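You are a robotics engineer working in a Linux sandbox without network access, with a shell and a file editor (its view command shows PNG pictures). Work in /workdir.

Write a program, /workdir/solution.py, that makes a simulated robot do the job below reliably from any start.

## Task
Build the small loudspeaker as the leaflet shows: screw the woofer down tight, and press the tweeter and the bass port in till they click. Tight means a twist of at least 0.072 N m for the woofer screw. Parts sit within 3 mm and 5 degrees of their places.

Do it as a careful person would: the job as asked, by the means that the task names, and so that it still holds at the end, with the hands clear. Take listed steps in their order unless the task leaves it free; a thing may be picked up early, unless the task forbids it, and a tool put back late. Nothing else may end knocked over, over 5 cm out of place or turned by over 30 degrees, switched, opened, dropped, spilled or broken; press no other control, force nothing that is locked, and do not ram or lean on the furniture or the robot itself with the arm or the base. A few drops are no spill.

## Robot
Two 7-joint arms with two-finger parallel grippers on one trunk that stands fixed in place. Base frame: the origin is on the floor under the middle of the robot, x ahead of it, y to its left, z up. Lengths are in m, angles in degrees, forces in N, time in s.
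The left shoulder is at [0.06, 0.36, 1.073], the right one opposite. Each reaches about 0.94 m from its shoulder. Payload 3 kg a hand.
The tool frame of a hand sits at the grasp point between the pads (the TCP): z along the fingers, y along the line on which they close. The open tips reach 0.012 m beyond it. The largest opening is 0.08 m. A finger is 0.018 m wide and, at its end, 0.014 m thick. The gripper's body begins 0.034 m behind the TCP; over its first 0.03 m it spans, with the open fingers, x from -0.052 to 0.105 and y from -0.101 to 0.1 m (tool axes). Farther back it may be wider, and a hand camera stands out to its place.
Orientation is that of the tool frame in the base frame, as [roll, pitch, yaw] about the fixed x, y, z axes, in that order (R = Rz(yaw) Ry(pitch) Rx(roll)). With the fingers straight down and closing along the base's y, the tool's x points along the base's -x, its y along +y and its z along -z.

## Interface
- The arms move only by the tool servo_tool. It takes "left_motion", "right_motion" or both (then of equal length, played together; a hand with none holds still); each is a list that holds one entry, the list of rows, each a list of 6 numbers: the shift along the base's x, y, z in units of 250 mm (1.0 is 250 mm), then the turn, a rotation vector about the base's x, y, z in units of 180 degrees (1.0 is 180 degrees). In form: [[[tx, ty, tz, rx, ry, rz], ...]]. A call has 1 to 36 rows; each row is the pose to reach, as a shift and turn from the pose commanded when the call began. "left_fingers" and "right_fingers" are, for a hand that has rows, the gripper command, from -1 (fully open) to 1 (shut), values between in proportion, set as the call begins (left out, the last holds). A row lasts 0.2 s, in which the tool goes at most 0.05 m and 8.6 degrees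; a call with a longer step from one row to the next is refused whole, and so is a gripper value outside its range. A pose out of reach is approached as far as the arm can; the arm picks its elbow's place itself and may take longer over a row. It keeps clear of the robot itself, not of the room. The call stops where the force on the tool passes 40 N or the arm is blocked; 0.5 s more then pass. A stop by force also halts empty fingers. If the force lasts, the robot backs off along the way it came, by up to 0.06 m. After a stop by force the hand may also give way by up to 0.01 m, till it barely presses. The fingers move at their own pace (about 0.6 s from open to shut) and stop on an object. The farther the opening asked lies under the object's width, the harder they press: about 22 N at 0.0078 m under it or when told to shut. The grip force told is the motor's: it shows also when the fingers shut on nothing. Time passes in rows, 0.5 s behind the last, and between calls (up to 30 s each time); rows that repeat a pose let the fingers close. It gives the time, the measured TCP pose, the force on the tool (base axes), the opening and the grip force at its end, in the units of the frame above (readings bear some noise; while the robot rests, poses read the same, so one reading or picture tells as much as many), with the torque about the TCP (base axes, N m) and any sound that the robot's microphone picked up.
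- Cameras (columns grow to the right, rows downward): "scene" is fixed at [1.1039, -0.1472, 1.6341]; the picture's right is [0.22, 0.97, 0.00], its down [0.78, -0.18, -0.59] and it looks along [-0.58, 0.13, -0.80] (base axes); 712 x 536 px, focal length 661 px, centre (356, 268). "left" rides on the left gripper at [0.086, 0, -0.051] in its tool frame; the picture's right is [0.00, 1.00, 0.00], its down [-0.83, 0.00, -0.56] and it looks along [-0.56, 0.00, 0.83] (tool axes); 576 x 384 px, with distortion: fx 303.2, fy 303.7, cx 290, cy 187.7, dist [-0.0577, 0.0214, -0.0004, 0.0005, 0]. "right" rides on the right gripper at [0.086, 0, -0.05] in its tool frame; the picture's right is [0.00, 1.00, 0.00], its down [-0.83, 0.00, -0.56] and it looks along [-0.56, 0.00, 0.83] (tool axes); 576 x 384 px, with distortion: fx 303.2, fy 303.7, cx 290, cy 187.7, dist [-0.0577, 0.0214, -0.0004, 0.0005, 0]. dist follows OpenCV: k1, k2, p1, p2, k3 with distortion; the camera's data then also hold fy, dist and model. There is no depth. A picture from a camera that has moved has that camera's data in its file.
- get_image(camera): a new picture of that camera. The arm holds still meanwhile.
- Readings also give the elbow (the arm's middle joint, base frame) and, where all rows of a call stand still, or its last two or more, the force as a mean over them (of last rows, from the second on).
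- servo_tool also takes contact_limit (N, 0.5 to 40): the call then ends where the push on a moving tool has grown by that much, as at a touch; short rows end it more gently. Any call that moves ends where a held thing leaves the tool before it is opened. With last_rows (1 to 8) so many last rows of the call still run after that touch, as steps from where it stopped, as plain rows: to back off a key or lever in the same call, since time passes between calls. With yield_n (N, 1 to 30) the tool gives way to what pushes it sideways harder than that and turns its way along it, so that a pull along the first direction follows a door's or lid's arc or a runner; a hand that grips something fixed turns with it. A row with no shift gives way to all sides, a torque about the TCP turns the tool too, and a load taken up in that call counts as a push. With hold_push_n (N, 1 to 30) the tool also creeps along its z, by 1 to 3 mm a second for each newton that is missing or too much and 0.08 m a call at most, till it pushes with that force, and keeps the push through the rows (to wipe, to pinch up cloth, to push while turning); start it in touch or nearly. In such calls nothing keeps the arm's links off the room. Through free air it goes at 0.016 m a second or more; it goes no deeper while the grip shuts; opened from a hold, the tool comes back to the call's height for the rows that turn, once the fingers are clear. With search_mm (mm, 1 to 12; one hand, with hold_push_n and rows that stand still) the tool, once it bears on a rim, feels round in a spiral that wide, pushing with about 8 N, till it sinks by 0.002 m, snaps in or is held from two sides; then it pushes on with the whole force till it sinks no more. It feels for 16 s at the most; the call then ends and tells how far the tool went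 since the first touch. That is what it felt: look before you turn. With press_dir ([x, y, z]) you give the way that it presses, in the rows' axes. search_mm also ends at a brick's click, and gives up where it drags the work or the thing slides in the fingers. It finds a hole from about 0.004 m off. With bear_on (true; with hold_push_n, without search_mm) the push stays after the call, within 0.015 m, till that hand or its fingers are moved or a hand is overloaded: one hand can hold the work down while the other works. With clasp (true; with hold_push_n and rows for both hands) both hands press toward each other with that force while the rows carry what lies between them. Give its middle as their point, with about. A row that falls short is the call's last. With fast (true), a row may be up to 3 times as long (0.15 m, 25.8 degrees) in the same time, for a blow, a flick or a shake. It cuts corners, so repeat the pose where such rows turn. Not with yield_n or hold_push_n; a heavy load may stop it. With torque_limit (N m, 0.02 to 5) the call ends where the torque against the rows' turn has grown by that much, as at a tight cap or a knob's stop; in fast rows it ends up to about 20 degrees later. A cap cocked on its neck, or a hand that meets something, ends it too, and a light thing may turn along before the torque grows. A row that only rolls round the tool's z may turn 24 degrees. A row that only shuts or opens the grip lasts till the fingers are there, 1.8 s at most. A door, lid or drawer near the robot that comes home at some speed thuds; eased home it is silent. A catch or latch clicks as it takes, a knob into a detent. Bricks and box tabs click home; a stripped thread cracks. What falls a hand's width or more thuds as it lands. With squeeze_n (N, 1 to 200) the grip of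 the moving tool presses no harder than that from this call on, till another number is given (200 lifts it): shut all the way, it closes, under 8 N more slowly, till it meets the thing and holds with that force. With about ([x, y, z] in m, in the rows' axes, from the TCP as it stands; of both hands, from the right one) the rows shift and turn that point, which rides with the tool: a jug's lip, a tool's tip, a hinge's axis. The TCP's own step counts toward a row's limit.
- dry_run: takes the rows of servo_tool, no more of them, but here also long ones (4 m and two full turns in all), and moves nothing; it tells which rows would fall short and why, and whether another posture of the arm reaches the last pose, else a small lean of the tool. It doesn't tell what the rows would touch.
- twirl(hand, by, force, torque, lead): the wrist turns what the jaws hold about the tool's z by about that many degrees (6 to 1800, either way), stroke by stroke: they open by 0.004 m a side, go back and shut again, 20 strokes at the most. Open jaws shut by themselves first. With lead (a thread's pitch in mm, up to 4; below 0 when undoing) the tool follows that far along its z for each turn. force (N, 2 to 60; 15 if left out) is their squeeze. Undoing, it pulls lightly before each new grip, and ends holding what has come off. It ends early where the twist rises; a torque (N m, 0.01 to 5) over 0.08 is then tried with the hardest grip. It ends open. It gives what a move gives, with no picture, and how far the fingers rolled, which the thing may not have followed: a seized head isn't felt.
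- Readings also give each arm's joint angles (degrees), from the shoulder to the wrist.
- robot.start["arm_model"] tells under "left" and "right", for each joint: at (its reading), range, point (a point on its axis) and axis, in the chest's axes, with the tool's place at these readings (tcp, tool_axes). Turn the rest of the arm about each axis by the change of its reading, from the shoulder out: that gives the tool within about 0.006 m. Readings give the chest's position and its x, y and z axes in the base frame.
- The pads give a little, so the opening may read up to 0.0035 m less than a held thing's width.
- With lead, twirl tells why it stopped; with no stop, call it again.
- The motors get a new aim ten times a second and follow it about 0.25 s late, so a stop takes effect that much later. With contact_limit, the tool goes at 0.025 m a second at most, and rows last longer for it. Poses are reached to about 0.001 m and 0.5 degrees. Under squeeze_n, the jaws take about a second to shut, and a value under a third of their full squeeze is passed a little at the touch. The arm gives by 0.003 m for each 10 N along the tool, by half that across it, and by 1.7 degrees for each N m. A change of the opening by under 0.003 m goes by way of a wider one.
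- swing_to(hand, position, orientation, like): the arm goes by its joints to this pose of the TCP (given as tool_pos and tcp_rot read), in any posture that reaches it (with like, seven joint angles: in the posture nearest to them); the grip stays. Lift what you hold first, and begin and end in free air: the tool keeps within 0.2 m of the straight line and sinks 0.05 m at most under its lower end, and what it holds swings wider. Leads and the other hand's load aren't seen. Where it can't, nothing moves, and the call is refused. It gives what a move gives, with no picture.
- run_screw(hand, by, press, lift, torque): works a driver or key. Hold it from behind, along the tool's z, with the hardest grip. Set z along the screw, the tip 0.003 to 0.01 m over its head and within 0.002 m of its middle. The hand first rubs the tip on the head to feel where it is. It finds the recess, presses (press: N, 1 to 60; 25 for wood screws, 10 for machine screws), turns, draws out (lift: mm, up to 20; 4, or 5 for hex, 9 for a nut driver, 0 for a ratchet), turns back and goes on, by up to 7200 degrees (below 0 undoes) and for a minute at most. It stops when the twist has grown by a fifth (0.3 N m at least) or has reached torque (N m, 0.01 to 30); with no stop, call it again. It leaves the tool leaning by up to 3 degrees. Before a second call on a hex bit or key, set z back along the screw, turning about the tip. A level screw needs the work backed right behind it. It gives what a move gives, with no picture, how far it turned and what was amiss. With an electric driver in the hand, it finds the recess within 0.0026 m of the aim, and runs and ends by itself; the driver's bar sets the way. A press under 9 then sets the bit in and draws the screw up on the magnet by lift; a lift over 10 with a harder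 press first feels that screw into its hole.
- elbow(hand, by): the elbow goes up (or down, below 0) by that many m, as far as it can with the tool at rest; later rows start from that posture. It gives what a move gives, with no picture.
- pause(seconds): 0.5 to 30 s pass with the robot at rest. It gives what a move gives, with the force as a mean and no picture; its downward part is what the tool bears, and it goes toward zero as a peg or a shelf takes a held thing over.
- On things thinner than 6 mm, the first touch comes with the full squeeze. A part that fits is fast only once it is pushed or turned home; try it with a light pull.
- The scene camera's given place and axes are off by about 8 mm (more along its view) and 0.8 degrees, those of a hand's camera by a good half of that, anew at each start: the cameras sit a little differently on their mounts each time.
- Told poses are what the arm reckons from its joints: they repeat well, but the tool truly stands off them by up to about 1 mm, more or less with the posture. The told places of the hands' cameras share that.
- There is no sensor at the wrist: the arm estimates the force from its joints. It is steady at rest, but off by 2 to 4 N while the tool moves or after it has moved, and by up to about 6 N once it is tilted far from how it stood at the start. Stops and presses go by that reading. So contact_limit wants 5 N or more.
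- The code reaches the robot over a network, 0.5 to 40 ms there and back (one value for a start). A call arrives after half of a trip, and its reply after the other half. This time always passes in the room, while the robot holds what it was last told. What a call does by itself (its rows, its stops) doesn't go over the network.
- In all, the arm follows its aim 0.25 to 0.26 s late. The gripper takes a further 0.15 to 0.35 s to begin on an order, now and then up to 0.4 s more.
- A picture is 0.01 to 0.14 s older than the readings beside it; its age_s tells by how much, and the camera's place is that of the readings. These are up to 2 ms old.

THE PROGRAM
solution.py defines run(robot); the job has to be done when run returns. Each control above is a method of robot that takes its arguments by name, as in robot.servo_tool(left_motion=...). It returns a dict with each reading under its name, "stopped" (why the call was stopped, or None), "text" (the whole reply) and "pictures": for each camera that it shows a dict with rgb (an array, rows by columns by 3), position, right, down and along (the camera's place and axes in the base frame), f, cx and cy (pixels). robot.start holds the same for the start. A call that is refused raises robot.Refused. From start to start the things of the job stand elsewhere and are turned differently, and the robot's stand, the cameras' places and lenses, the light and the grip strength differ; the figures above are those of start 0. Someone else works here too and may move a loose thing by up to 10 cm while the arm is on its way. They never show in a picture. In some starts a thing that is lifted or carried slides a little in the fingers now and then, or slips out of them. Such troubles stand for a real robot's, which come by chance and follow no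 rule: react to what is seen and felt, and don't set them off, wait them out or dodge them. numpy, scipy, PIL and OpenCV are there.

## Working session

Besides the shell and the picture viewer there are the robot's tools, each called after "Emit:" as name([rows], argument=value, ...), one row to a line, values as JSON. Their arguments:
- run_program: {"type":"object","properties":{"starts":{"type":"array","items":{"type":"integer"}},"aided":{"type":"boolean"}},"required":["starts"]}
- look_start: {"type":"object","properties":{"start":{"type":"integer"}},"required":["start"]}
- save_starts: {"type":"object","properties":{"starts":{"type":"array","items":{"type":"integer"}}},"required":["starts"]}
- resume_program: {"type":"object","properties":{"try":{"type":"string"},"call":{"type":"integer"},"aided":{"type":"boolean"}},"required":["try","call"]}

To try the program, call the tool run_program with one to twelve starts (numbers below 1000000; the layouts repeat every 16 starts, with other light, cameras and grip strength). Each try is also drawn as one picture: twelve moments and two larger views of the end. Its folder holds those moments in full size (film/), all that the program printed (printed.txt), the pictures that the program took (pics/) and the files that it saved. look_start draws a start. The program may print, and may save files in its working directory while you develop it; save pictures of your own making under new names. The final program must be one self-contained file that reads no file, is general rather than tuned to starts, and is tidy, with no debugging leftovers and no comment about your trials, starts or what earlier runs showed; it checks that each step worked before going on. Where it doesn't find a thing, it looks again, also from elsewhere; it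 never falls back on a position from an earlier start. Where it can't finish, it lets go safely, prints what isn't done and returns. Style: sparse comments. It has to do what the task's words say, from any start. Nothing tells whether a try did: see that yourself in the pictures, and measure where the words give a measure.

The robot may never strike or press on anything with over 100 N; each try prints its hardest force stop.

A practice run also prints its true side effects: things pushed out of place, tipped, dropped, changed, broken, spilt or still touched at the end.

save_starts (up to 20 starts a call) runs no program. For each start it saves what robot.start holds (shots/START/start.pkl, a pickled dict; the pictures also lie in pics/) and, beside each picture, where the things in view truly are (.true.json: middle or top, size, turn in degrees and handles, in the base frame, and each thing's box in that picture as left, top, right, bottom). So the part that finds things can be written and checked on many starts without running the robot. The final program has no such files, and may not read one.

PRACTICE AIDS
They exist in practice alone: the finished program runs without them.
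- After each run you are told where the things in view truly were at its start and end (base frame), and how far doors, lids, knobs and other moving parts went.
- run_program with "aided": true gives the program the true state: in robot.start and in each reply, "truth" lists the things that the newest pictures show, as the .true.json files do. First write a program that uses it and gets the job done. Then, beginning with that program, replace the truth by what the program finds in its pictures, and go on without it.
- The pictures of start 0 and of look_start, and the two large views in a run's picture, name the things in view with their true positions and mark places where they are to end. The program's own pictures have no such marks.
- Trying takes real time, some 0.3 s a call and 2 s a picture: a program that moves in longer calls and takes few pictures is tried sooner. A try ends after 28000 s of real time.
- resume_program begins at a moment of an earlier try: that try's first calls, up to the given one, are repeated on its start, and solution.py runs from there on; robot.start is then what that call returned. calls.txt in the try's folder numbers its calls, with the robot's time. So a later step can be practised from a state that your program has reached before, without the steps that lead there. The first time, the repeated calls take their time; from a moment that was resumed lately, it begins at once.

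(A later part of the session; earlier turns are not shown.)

```bash
cd /workdir; sed -n 331,640p src/f_job.py
```

```text
        """Balls of hand and arm in the ways to take a thing that only the fixed things leave, and their costs."""
        poses, costs = grasps(target, grip_for(target))
        hands = posed(hand_balls(grip_for(target).opening * MM)[::4], poses)
        usable = np.flatnonzero((clearance(hands, fixed) > SAFE + 3 * MM) & (clearance(hands, [self.bench.table]) > MM))
        usable = usable[::len(usable) // 600 + 1]
        bodies, totals = [np.zeros((0, hands.shape[1] + 9, 4))], [np.zeros(0)]
        for arm in self.arms if len(usable) else ():
            own = arm.unwound(poses[usable])
            total = costs[usable] + arm.strain(own, fixed)
            body = np.hstack([hands[usable], arm.chain.balls(arm.chain.solve(own, arm.joints, arm.pose)[0])])
            bodies.append(body[np.isfinite(total)])
            totals.append(total[np.isfinite(total)])
        return np.vstack(bodies), np.concatenate(totals)

    def room_plans(self, target, base, loose):
        """Ways to get at a thing: their cost, where a heavy base goes, what else must go and what must stay free."""
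        bench = self.bench
        fixed = bench.obstacles(target, *loose, *bench.train(base))
        bodies, costs = self.reaches(target, fixed)
        if not len(costs):
            return
        in_way = np.array([clearance(bodies, [thing]) < SAFE + 3 * MM for thing in loose], bool).reshape(-1, len(costs))
        reach, angles = range(-90, 91, 15), (0, -12, 12, -24, 24) if base.kind == 'cabinet' else (0,)
        for move in grid(reach, reach, angles) if base.kind == 'stand' or TWEETER not in bench.filled else np.zeros((1, 3)):
            steps = [Thing(base.kind, base.p + [x * MM, y * MM, 0], turn(angle) @ base.R)
                     for x, y, angle in np.outer(np.linspace(0.2, 1, 6), move)]
            swept = np.vstack([step.outline() for step in steps])
            hit, cost = in_way, np.where(in_way.any(0), costs, np.inf)
            if move.any():
                # Once the driving has begun, nothing heavy is moved so far that it would have to go back.
                if bench.fast and displacement(steps[-1], self.homes.get(base.kind, base)) > 0.85:
                    continue
                if clearance(swept, fixed + [target]) < 0.01 or bench.room(steps[-1].outline()[::4]) < 0.003:
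                    continue
                hit = in_way | np.array([clearance(swept, [thing]) < 0.012 for thing in loose], bool)[:, None]
                cost = costs + 2 + length(move * [1, 1, 3]) / 40
            cost = cost + 1.5 * hit.sum(0)
            cost[clearance(bodies, bench.slid(base, steps[-1])) < SAFE + 6 * MM] = np.inf
            for i in np.argsort(cost)[:1 if move.any() else 30:3]:
                if np.isfinite(cost[i]):
                    movers = [thing for thing, gone in zip(loose, hit[:, i]) if gone]
                    yield cost[i], base, steps[-1] if move.any() else base, movers, np.vstack([bodies[i], swept])

    def make_room(self, target):
        """Moves what keeps the hands from a thing; tells whether there was a way to."""
        bench = self.bench
        loose = [thing for thing in bench.things if thing.kind in ('port', 'tweeter')
                 and thing is not target and thing.upright and self.ways_to_take(thing)]
        plans = [sorted(self.room_plans(target, base, loose), key=lambda plan: plan[0])[:25]
                 for base in bench.things if base.kind in HEAVY and bench.train(base)[-1].kind in GRIPS]
        for _, base, place, movers, keep_free in sorted(sum(plans, []), key=lambda plan: plan[0]):
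            things, goals = bench.obstacles(*movers, *bench.train(base)) + bench.slid(base, place), []
            for thing in movers:
                goals.append(self.handy_spot(thing, things + bench.slid(base, base), keep_free))
                if goals[-1] is None:
                    break
                things.append(goals[-1])
            else:
                if self.ways_to_take(target, things) and (movers if place is base else self.ways_to_drag(base, place)):
                    for thing, goal in zip(movers, goals):
                        self.set_down(self.take(thing), goal)
                    if place is not base:
                        self.homes.setdefault(base.kind, replace(base))
                        self.drag(base, place)
                    return True
        return False


# ---------------------------------------------------------------- the job

class Job(Handler):
    def __init__(self, robot):
        super().__init__(robot)
        self.mapped = self.checked = False
        self.checks = 0
        self.notes = []

    def fetch(self, kind):
        """The arm that holds a thing of a kind, which it takes if need be."""
        for arm in self.arms:
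            if arm.held and arm.held.kind == kind:
                return arm
        self.empty_hands()
        for _ in range(3):
            things = self.bench.all(kind) or [self.bench.one(kind)]
            efforts = [effort(ways[0][1][None])[0] if ways else np.inf for ways in map(self.ways_to_take, things)]
            if min(efforts) < np.inf:
                thing = things[np.argmin(efforts)]
                if kind == 'driver' and thing.upright:
                    self.homes[kind] = replace(thing)
                return self.take(thing)
            if not any(map(self.lay_out, things)) and not any(map(self.make_room, things)):
                break
        raise NoWay('no room to take the %s' % kind)

    def empty_hands(self):
        for arm in self.arms:
            if arm.held and arm.held.kind == 'driver':
                self.stow_driver()
            elif arm.held:
                here = Thing(arm.held.kind, np.r_[arm.load.p[:2], TABLE])
                things = self.bench.obstacles()
                goal = self.handy_spot(here, things) or next(self.free_spots(here, things), None)
                if goal is None:
                    raise NoWay('no free place for the %s' % here.kind)
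                self.set_down(arm, goal)

    def fit(self, seats):
        """Sets a part into one of the seats."""
        bench, kind = self.bench, seats[0].kind
        arm, cabinet = self.fetch(kind), bench.one('cabinet')
        seats = sorted(seats, key=lambda seat: length(cabinet.world(seat.at()) - arm.pose[:3]))
        yaws = range(0, 360, {'woofer': 90, 'screw': 8}.get(kind, 15))
        lifts = np.arange(2, 8.5) if kind == 'screw' else np.arange(0, 20, 2)
        try:
            number, yaw, lift = self.way_to_place(arm, cabinet, [seat.at(seat.proud) for seat in seats], yaws, lifts * MM)
        except NoWay:
            self.empty_hands()
            raise
        seat = seats[number]
        self.tried.add(seat)
        clicks = arm.clicks
        self.insert(arm, cabinet, seat.at(seat.mouth - seat.foot[2]), yaw, seat.depth - (lift or -MM))
        held, width = arm.held, arm.opening
        self.release(arm)
        view = arm.view()
        bench.locate([view], cabinet, bench.rider(seat))
        bench.check_seat(seat, [view])
        if seat not in bench.filled:
            arm.take_back(held, width)
            raise Trouble('the %s is not in its place' % kind)
        if seat in (TWEETER, PORT) and arm.clicks > clicks:
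            bench.fast.add(seat)

    def press_home(self, seat):
        cabinet = self.bench.one('cabinet')
        self.empty_hands()
        top = seat.at(SOLIDS[seat.kind][-1].surface()[:, 2].max() / MM)
        poses = np.array([[*cabinet.world(top + UP * 0.015), cabinet.yaw + yaw, 0, 0] for yaw in (-90, 90)])
        arms = sorted(self.arms, key=lambda arm: length(arm.pose[:3] - poses[0, :3]))
        ways = [way for arm in arms for way in choose([arm], poses, np.zeros(2), hand_balls(0.022),
                                                      self.bench.obstacles(seat), self.bench.table)]
        if not ways:
            raise NoWay('no way to press the %s' % seat.kind)
        arm, pose = ways[0]
        self.travel(arm, shifted(pose, UP * 0.017), 0.022)
        self.bench.locate([arm.view()], cabinet)
        clicks = arm.clicks
        arm.feel(cabinet.world(top + UP * 0.017) - arm.pose[:3], 3 * MM)
        for _ in range(12):
            if arm.clicks > clicks or arm.read('wrist_force')[2] > 28 \
                    or arm.servo(np.linspace(arm.pose, shifted(arm.pose, -UP * 1.5 * MM), 4)[1:]):
                break
        arm.rise(0.03)
        if arm.clicks == clicks:
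            self.bench.filled.discard(seat)
            raise Trouble('the %s did not click' % seat.kind)
        self.bench.fast.add(seat)

    def run_down(self, arm, head):
        """Leans the driver on a screw, which starts it, and follows till it stalls; tells whether it did."""
        arm.sink(head + UP * 2 * MM)
        arm.feel(-UP * 10 * MM, limit=6)
        top, stops, loaded = arm.pose[2], [], False
        for _ in range(12):
            feed = np.outer(np.arange(1, 31), -UP) * (0.09 if loaded else 0.11) * MM
            loaded = not arm.servo([shifted(arm.pose, by) for by in feed], contact_limit=10 if loaded else 16)
            sunk = head[2] - arm.load.p[2]
            if sunk > 0.013:
                break
            if not loaded:
                deep = top - arm.pose[2] > 3.2 * MM or sunk > 5.7 * MM
                stops.append((sunk, deep))
                if deep and len(stops) > 1 and stops[-2][1] and sunk - stops[-2][0] < 0.7 * MM:
                    return True
                if len(stops) > 3 and sunk - stops[-4][0] < 0.7 * MM:
                    break
        return False

    def drive(self, seat):
        arm = self.fetch('driver')
        if arm.held.R[2, 2] > -0.96:
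            return self.stow_driver()
        cabinet, head = self.bench.one('cabinet'), seat.at(seat.proud + 20)
        yaw = self.way_to_place(arm, cabinet, [head], range(0, 360, 15))[1]
        for _ in range(2):
            self.aim(arm, cabinet, head, yaw)
            stalled = self.run_down(arm, cabinet.world(head))
            arm.rise(0.028)
            if stalled:
                self.bench.fast.add(seat)
                self.checked = False
                return
        self.bench.filled.discard(seat)
        raise Trouble('the driver did not take the screw')

    def stow_driver(self):
        arm, stand = self.fetch('driver'), self.bench.one('stand')
        home = self.homes.get('driver', stand).yaw - stand.yaw
        for turns in ((0,), (-20, -10, 10, 20), range(0, 360, 15)):
            with suppress(NoWay):
                yaw = self.way_to_place(arm, stand, [HOLSTER], np.add(turns, home))[1]
                break
        else:
            raise NoWay('no way to put the driver back')
        self.insert(arm, stand, UP * 0.07, yaw, 0.07 - HOLSTER[2])
        driver = Thing('driver', stand.world(HOLSTER), turn(self.release(arm).yaw))
        self.bench.things.append(driver)
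        self.bench.locate([arm.view()], driver)

    def check_screws(self):
        """Looks at the heads from the side; one that stands proud is to be driven again."""
        bench = self.bench
        views = self.close_views(bench.one('cabinet').world([0, 0, 0.112]), pitch=-15)
        proud = set()
        for seat in SCREWS:
            share, screw = bench.in_seat(seat, views)
            if share > LIKELY and screw.p[2] - bench.rider(seat).p[2] > 1.2 * MM:
                proud.add(seat)
        self.checks += 1
        if self.checks < 3:
            bench.fast -= proud
        elif proud:
            self.notes.append('a screw still looks proud of the woofer')
        self.checked = True

    def astray(self, kind):
        return kind in self.homes and not self.bench.fast and any(
            displacement(thing, self.homes[kind]) > 0.6 for thing in self.bench.all(kind))

    def put_back(self, kind):
        base, home = self.bench.one(kind), self.homes[kind]
        if self.failures > 2:
            self.notes.append('the %s is not back in its place' % self.homes.pop(kind).kind)
            return
        if kind == 'stand':
            home.R = base.R
        self.empty_hands()
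        self.drag(base, home)

    def steps(self):
        """What is left to do, in order: (words, action) pairs."""
        filled, fast = self.bench.filled, self.bench.fast
        empty = [seat for seat in SCREWS if seat not in filled]
        loose = [seat for seat in SCREWS if seat not in fast]
        stowed = any(driver.upright for driver in self.bench.all('driver'))
        steps = [
            (WOOFER not in filled, 'set the woofer in', lambda: self.fit([WOOFER])),
            (empty, 'put the screws in', lambda: self.fit(empty)),
            (self.astray('cabinet'), 'put the cabinet back', lambda: self.put_back('cabinet')),
            (self.astray('stand'), "put the driver's stand back", lambda: self.put_back('stand')),
            (loose, 'drive the screws', lambda: self.drive(loose[0])),
            (not stowed, 'put the driver back', self.stow_driver),
            (not self.checked, 'check the screws', self.check_screws),
            (TWEETER not in filled, 'set the tweeter in', lambda: self.fit([TWEETER])),
            (TWEETER not in fast, 'press the tweeter home', lambda: self.press_home(TWEETER)),
            (PORT not in filled, 'set the bass port in', lambda: self.fit([PORT])),
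            (PORT not in fast, 'press the bass port home', lambda: self.press_home(PORT)),
        ]
        return [(words, action) for due, words, action in steps if due]

    def attempt(self, action, *arguments):
        try:
            action(*arguments)
            return True
        except (Trouble, self.robot.Refused, ValueError, IndexError) as trouble:
            print('Setback: %s.' % trouble)
            return False

    def advance(self):
        if not self.mapped:
            self.look_round()
            self.mapped = True
        if self.failures > 2:
            self.empty_hands()
        for _, action in self.steps()[:1]:
            action()

    def let_go(self, arm):
        if arm.held:
            arm.feel(UP * (TABLE - arm.load.bounds()[0][2]), 0.01)
            self.release(arm)

    def build(self):
        for _ in range(60):
            if not self.steps() or self.failures > 6:
                break
            self.mapped = self.attempt(self.advance)
            self.failures = 0 if self.mapped else self.failures + 1
        self.attempt(self.empty_hands)
        for arm in self.arms:
            self.attempt(self.let_go, arm)
        for arm in sorted(self.arms, key=lambda arm: arm.pose[2]):
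            self.attempt(self.park, arm)
        undone = [words for words, _ in self.steps()] + self.notes
        print('Not done: %s.' % '; '.join(undone) if undone else 'The loudspeaker is built.')


def run(robot):
    Job(robot).build()
```

```bash
cd /workdir; cat src/d4_bench.py; cat dev/harness.py; cat dev/fumble.py; cat dev/lg.sh
```

```text
# ---------------------------------------------------------------- the map of the table

@dataclass(frozen=True)
class Seat:
    """A part's place in the cabinet (mm): its foot when home, how much higher it first rests, and the hole's mouth."""
    kind: str
    foot: tuple
    proud: float
    mouth: float

    def at(self, above=0.0):
        return np.add(self.foot, UP * above) * MM

    @property
    def depth(self):
        return (self.mouth - self.foot[2] - self.proud) * MM


WOOFER = Seat('woofer', (0, 0, 66), 0, 100)
SCREWS = [Seat('screw', (x, y, 87), 5, 103) for x, y in ((-31, -31), (31, 31), (-31, 31), (31, -31))]
TWEETER = Seat('tweeter', (0, 67.5, 85), 1, 100)
PORT = Seat('port', (0, -67.5, 40), 1, 100)
SEATS = [WOOFER, *SCREWS, TWEETER, PORT]
HOLSTER = np.array([0, 0, 6]) * MM
PARTS = ('woofer', 'port', 'tweeter', 'screw')
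HEAVY = ('cabinet', 'stand')
ENOUGH = {'screw': LIKELY, 'cabinet': 0.4}


class Bench:
    def __init__(self):
        self.things, self.doubts = [], []
        self.filled, self.fast = set(), set()
        self.table = Thing('table', np.array([1.02, 0, TABLE]))
        self.corners, self.floor = None, np.zeros((0, 2), np.float32)

    def all(self, kind):
        return [thing for thing in self.things if thing.kind == kind]

    def one(self, kind):
        if not self.all(kind):
            raise Trouble('the %s is not in sight' % kind)
        return self.all(kind)[0]

    def lacking(self, kind, held):
        """How many parts of a kind are neither in the cabinet, nor on the map, nor among the held kinds."""
        empty = [seat for seat in SEATS if seat.kind == kind and seat not in self.filled]
        return max(0, len(empty) - len(self.all(kind)) - held.count(kind))

    def rider(self, seat):
        cabinet = self.one('cabinet')
        return Thing(seat.kind, cabinet.world(seat.at(seat.proud * (seat not in self.fast))), cabinet.R)

    def train(self, base):
        """A heavy thing and what moves with it; the last of them is its handle."""
        return [base] + [driver for driver in self.all('driver') if base.kind == 'stand' and driver.upright]

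    def slid(self, base, goal):
        return [thing.within(base.p, base.R).carried(goal.p, goal.R) for thing in self.train(base)]

    def others(self, *without):
        """What may hide a thing or show behind it."""
        seats = [seat for seat in SEATS if seat in self.filled and seat not in without]
        return [thing for thing in self.things if thing.kind in LOOKS and thing not in without] + [
            self.rider(seat) for seat in seats]

    def obstacles(self, *without):
        """All but the table; the parts in the cabinet go with it."""
        seats = SEATS if any(thing.kind == 'cabinet' for thing in without) else ()
        return self.others(*without, *seats) + self.all('wall') + [thing for _, thing in self.doubts]

    def room(self, points):
        """How far the points keep inside the part of the table that is in use."""
        return min(min(cv2.pointPolygonTest(self.floor, tuple(point), True) for point in points[:, :2]) + 0.025,
                   (points[:, :2] - self.corners[0]).min(), (self.corners[1] - points[:, :2]).min())

    def find_cabinet(self, views):
        riders = [self.rider(seat) for seat in self.filled]
        fits = [near(cabinet, views, riders, 8, (-3, 0, 3)) for cabinet in self.all('cabinet')]
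        share, cabinet = best(search('cabinet', views, [], TABLE, 1, 1, fits) or [(0, None)])
        if share < LIKELY:
            raise Trouble('the cabinet is not in sight')
        ways = [refine(spun(cabinet, angle), views, riders, spread_of(3, 3, 3, 0, 0, 2)) for angle in (0, 180)]
        if self.filled:
            ways = [(thing.R[:, 0] @ self.one('cabinet').R[:, 0], thing) for _, thing in ways]
        cabinet = best(ways)[1]
        return replace(cabinet, p=np.r_[cabinet.p[:2], TABLE])

    def align(self, views):
        """Takes up each view's own small error by shifting it till the cabinet shows where the map has it."""
        cabinet = self.one('cabinet')
        for view in views:
            share, seen = refine(cabinet, [view], self.others(cabinet), spread_of(3, 3, 0, 0, 0, 1), width=4)
            if share > SURE:
                view.eye = view.eye + cabinet.p - seen.p

    def map_large(self, views, held):
        """Finds all but the parts anew; held lists the kinds that are in a hand."""
        cabinet, before = self.find_cabinet(views), self.things
        self.things, self.doubts = [cabinet], []
        self.align(views)
        for kind in ('leaflet', 'stand', 'driver', 'block', 'rack', 'hand driver'):
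            if kind in held:
                continue
            fits = [self.in_stand(views)] if kind == 'driver' and self.all('stand') else []
            if not fits or fits[0][0] < LIKELY:
                fits = search(kind, views, self.others(), TABLE, 1 if kind == 'leaflet' else self.on_table())
            self.things += [thing for share, thing in fits[:1] if share > LIKELY] or [
                thing for thing in before if thing.kind == kind and kind not in GRIPS]
            if kind == 'leaflet':
                self.corners = table_top(views, self.others())
        back = max([0.44] + [thing.bounds()[1][1] - 0.17 for thing in self.all('leaflet')])
        self.things.append(Thing('wall', np.array([0, back + 0.07, TABLE])))

    def on_table(self):
        return ((FIELD > self.corners[0] - 0.005) & (FIELD < self.corners[1])).all(-1)

    def in_stand(self, views):
        stand = self.one('stand')
        return near(Thing('driver', stand.world(HOLSTER), stand.R), views, self.others(), 3, range(0, 360, 15))

    def search_part(self, kind, views, region, count, guesses):
        """Fits of parts on the table or on the cabinet, best first; one counts more that stands where it stood."""
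        known = self.others()
        top = (self.one('cabinet').distance(level_at(TABLE + 0.01).reshape(-1, 3)) < 0).reshape(region.shape)
        fits = [weighed(near(guess, views, known, 3), views, known) for guess in guesses if guess.kind == kind]
        fits = [(share + 0.1 * (share > 0.2), thing) for share, thing in fits]
        for level, where in ((TABLE, region & ~top), (TABLE + 0.1, region & top)):
            fits = search(kind, views, known, level, where, count, fits)
        return [fit for fit in fits if (centre(fit[1])[:2] > self.corners[0] - 3 * MM).all()]

    def map_parts(self, views, before, held, sure):
        """Finds the loose parts; those that are not sure enough, and fallen screws, become doubts."""
        region = self.on_table() & (length(FIELD - self.one('cabinet').p[:2]) < 0.4)
        for kind in PARTS:
            count = self.lacking(kind, held)
            fits = self.search_part(kind, views, region, count, before)[:count + 5] if count else []
            self.things += [thing for share, thing in fits[:count] if share > sure and (stands(thing) or kind != 'screw')]
            if self.lacking(kind, held):
                self.doubts += [(share, thing) for share, thing in fits if share > 0.18 and thing not in self.things]
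        outlines = [thing.outline()[:, :2] for thing in self.others()]
        self.floor = cv2.convexHull(np.float32(np.vstack([self.floor, *outlines])))[:, 0]

    def confirm(self, doubt, views):
        """Adds the part that close views show at or near a doubtful one."""
        region = length(FIELD - centre(doubt)[:2]) < 0.02
        for share, thing in self.search_part(doubt.kind, views, region, 1, [])[:1]:
            if share > (FAINT if thing.kind == 'screw' else 0.35):
                self.things.append(thing)

    def in_seat(self, seat, views):
        """How well a part shows at a seat, and where it is."""
        rider, others = self.rider(seat), self.others(seat)
        turns = [(0, 0, 0)]
        if seat is WOOFER:
            turns += [(0, 0, yaw) for yaw in span(42, 6)]
        elif seat in SCREWS and seat not in self.fast:
            turns += [turn(way) @ [12, 0, 0] for way in range(0, 360, 45)]
        starts = [nudged(rider, spread_of(0, 0, 0, *by), rider.world(UP * seat.depth), np.eye(3)) for by in turns]
        start = best([slide(start, views, others, changes_of(z=span(1))) for start in starts], 0.05)[1]
        return track(start, views, others, spread_of(0.7, 0.7, 1.5, 1, 1, 2), changes_of(z=range(-5, 11)))

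    def check_seat(self, seat, views):
        """Notes whether a seat is filled; a part that sits askew in it counts as loose."""
        share, part = self.in_seat(seat, views)
        rider = self.rider(seat)
        off = part.within(rider.p, rider.R)
        if share > ENOUGH.get(seat.kind, SURE):
            beside = length(off.world(UP * seat.depth)[:2]) > 3 * MM
            if beside or off.p[2] > 3 * MM or seat is WOOFER and abs(off.yaw) > 2.5:
                self.things.append(part)
            else:
                self.filled.add(seat)

    def locate(self, views, thing, *held):
        """Brings the place of a thing that rests up to date."""
        turning = np.clip(np.degrees(1.5 * MM / LOOKS[thing.kind].radius), 2, 6)
        changes = changes_of(span(7), span(7), yaw=span(9 * (thing.kind == 'stand'), 3))
        share, seen = track(thing, views, self.others(thing) + list(held), spread_of(1.5, 1.5, 0, 0, 0, turning),
                            changes, (centre(thing), np.eye(3)))
        if share < (ENOUGH.get(thing.kind, 0.35) if thing.upright else FAINT):
            raise Trouble('the %s is not where it was seen' % thing.kind)
        thing.p, thing.R = seen.p, seen.R


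import pickle, sys, traceback, copy
np.set_printoptions(precision=1, suppress=True, linewidth=200)
KIND={'loudspeaker cabinet':'cabinet','woofer':'woofer','tweeter':'tweeter','bass port':'port','woofer screw':'screw','yellow screwdriver block':'stand','woofer screw block':'block','electric cross screwdriver':'driver'}
MID={'cabinet':.05,'woofer':.023,'tweeter':.0125,'port':.0325,'screw':.01,'stand':.035,'block':.012,'driver':.153}
class Recorder:
    def __init__(s,robot): s._r=robot; s.start=robot.start; s.Refused=robot.Refused; s.n=0; s.k=0; s.job=None; s.truth=[]
    def __getattr__(s,name):
        f=getattr(s._r,name)
        def call(**kw):
            o=f(**kw); s.k+=1; s.truth=o.get('truth') or s.truth
            fr=sys._getframe(1); names=[]
            while fr and fr.f_code.co_name not in('run','advance'): names.append(fr.f_code.co_name); fr=fr.f_back
            tag='<'.join(n for n in names if n not in('servo','view','build','<lambda>','wrapped','attempt','go','view_among'))
            extra=[x[:150] for x in o['text'].split('\n') if x.startswith(('heard','stopped','row','left hand','right hand')) or 'short' in x]
            extra=['touch' if 'as much as was asked' in x else x for x in extra]
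            side=kw.get('hand') or ('left' if 'left_motion' in kw else 'right')
            if name=='get_image':
                s.n+=1; j=s.job
                pickle.dump({'pic':o['pictures'][kw['camera']],'side':kw['camera'],'tag':tag,'call':s.k,'last':{k:v for k,v in {**j.readings,**o}.items() if k not in('pictures','arm_model')},'state':state(j)},open('p%03d.pkl'%s.n,'wb'))
                LOG.write('%d pic %d %s %s\n'%(s.k,s.n,kw['camera'],tag))
            else: LOG.write('%d t%s %s %s %s %s w%s F%s q%s %s\n'%(s.k,o['t'],side[0],tag,o[side+'_tool_pos'],o[side+'_tcp_rot'],o[side+'_grip_width'],o[side+'_wrist_force'],[round(x) for x in o[side+'_joint angles']],extra or ''))
            if set(extra)-{'touch','heard: snap'}: print('  call',s.k,tag[:30],[x[:90] for x in extra])
            LOG.flush()
            return o
        return call
def flat(t): return t and (t.kind,t.p.copy(),t.R.copy())
def state(j):
    b=j.bench; ix=lambda S:sorted(SEATS.index(x) for x in S)
    return dict(things=[flat(t) for t in b.things],filled=ix(b.filled),fast=ix(b.fast),tried=ix(j.tried),corners=b.corners,floor=b.floor,held=[flat(a.held) for a in j.arms],pinch=[a.pinch for a in j.arms],
        mounts=[a.mount.copy() for a in j.arms],homes={k:flat(t) for k,t in j.homes.items()},flags={k:getattr(j,k) for k in('calibrated','failures','mapped','checked','checks')})
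def restore(j,d):
    b=j.bench; T=lambda t:t and Thing(*t); b.things=[T(t) for t in d['things']]; b.corners,b.floor=d['corners'],d['floor']
    b.filled,b.fast,j.tried=({SEATS[i] for i in d[k]} for k in('filled','fast','tried')); j.homes={k:T(t) for k,t in d['homes'].items()}
    for a,h,p,m in zip(j.arms,d['held'],d['pinch'],d['mounts']): a.held,a.pinch=T(h),p; a.mount[:]=m
    for k,v in d['flags'].items(): setattr(j,k,v)
def err(t):
    c=[x for x in REC.truth if KIND.get(x['name'])==t.kind]
    if not c: return '%s at %s tilt %.0f'%(t.kind,t.p*1000,t.tilt)
    m=t.world([0,0,MID[t.kind]]); x=min(c,key=lambda x:length(np.array(x['centre'])-m)); per={'woofer':90,'driver':180}.get(t.kind,180)
    return '%s err %s yaw %.1f tilt %.1f/%s'%(t.kind,(m-x['centre'])*1000,(t.yaw-x['yaw']+per/2)%per-per/2,t.tilt,x.get('tilt',0))
def note(*a): LOG.write('   # '+' '.join(map(str,a))+'\n'); LOG.flush()
def spy(owner,name,after):
    f=getattr(owner,name) if owner else globals()[name]
    def wrapped(*a,**k):
        try: r=f(*a,**k)
        except Exception as e: note(name,'raised',repr(e),'last share %.2f'%SH[0]); raise
        after(r,*a); return r
    if owner: setattr(owner,name,wrapped)
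    else: globals()[name]=wrapped
SH=[0]
def keep(r,*a): SH[0]=r[0]
def setup(robot):
    global LOG,REC
    LOG=open('log.txt','w'); REC=Recorder(robot); job=REC.job=Job(REC)
    spy(None,'refine',keep); spy(None,'track',keep)
    spy(Bench,'locate',lambda r,b,v,t,*h:note('locate %.2f'%SH[0],err(t)))
    spy(Arm,'see_gripped',lambda r,a,*x:note('gripped %.2f'%SH[0],err(a.load),'hand',a.pose[3:]))
    spy(Arm,'see_held',lambda r,a,*x:note('held %.2f'%SH[0],err(a.load)))
    spy(Bench,'in_seat',lambda r,b,s,v:note('in_seat %.2f'%r[0],err(r[1]),'off',(r[1].p-b.rider(s).p)*1000,'%.1f'%r[1].within(b.rider(s).p,b.rider(s).R).yaw))
    spy(Bench,'map_parts',lambda r,b,*a:note('map',[(t.kind,(t.p[:2]*1000).round().tolist()) for t in b.things],'doubts',[(round(s,2),t.kind,(t.p*1000).round().tolist(),round(t.tilt)) for s,t in b.doubts]))
    spy(Bench,'search_part',lambda r,b,k,v,*a:note('search',k,len(v),[(round(s,2),(t.p*1000).round().tolist(),round(t.tilt)) for s,t in r[:6]]))
    spy(Handler,'way_to_place',lambda r,*a:note('place',r))
    spy(Job,'run_down',lambda r,j,a,h:note('run_down',r,'sunk %.1f'%((h[2]-a.load.p[2])*1000)))
    def attempt(self,action,*a):
        try: action(*a); return True
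        except (Trouble,robot.Refused,ValueError,IndexError) as e:
            print('Setback:',repr(e),'call',REC.k,'pic',REC.n,[f.name for f in traceback.extract_tb(e.__traceback__) if f.name not in('wrapped','<lambda>')][2:]); note('SETBACK',repr(e),traceback.format_exc() if not isinstance(e,Trouble) else '')
            if globals().get('STOP_AFTER') is not None and self.failures>=STOP_AFTER: self.failures=99
            return False
    Job.attempt=attempt
    return job
def run(robot):
    job=setup(robot); job.build(); print('calls',REC.k,'t',job.readings['t'])
def resumed(robot,run,pic):
    d=pickle.load(open('/workdir/runs/%s/p%03d.pkl'%(run,pic),'rb')); n=int(run.split('start')[1])
    st=pickle.load(open('/workdir/shots/%d/start.pkl'%n,'rb'))
    for k in('arm_model','chest position'): robot.start.setdefault(k,st[k])
    job=setup(robot); job.readings.update(robot.pause(seconds=.5)); restore(job,d['state']); return job

def fumble(job,plan,only):
    """plan: kind -> how many takes are spoilt; only: words of the steps to do"""
    steps=Job.steps; Job.steps=lambda s:[x for x in steps(s) if any(w in x[0] for w in only)]
    take=Handler.take; rng=np.random.default_rng(int(abs(REC.start['left_tool_pos'][0])*1e4))
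    def spoilt(self,t):
        if not plan.get(t.kind) or not t.upright: return take(self,t)
        plan[t.kind]-=1
        if t.kind=='screw':
            g=grip_for(t); arm,pose=self.approach(t,self.ways_to_take(t,count=6),g); arm.move(pose,step=.01)
            y=axes(pose)[:,1]*rng.choice([-1,1]); arm.move(shifted(pose,y*.011),shifted(pose,y*.014+UP*.03),step=.004)
        else:
            arm=take(self,t); arm.rise(.03); a=rng.uniform(0,6.28); p=arm.pose+[0,0,0,0,35*np.cos(a),25*np.sin(a)]
            if t.kind=='driver': arm.rise(.06); p=arm.pose+[-.02,-.03,0,0,0,0]
            arm.move(p); arm.held=None; arm.fingers(min(.08,arm.opening+.02))
        raise Trouble('FUMBLED')
    Handler.take=spoilt
def run(robot):
    job=setup(robot); fumble(job,dict(PLAN),ONLY); job.build(); print('calls',REC.k,'t',job.readings['t'])
#!/bin/bash
# lg.sh run from to [extra grep -v pattern]: compact log between calls
awk -v a=$2 -v b=$3 '{ if ($1 ~ /^[0-9]+$/) k=$1; if (k>=a && k<=b) print }' /workdir/runs/$1/log.txt | grep -v "view_about\|close_views\|sink<\|# search\|# map" | grep -v "${4:-NOTHING}" | sed 's/np.float64//g; s/<follow_route//; s/<fetch<fit//; s/<spoilt//; s/ t[0-9.]* / /; s/ F\[[^]]*\]//; s/<travel//; s/<insert<fit//; s/, /,/g' | cut -c1-${W:-150}
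```

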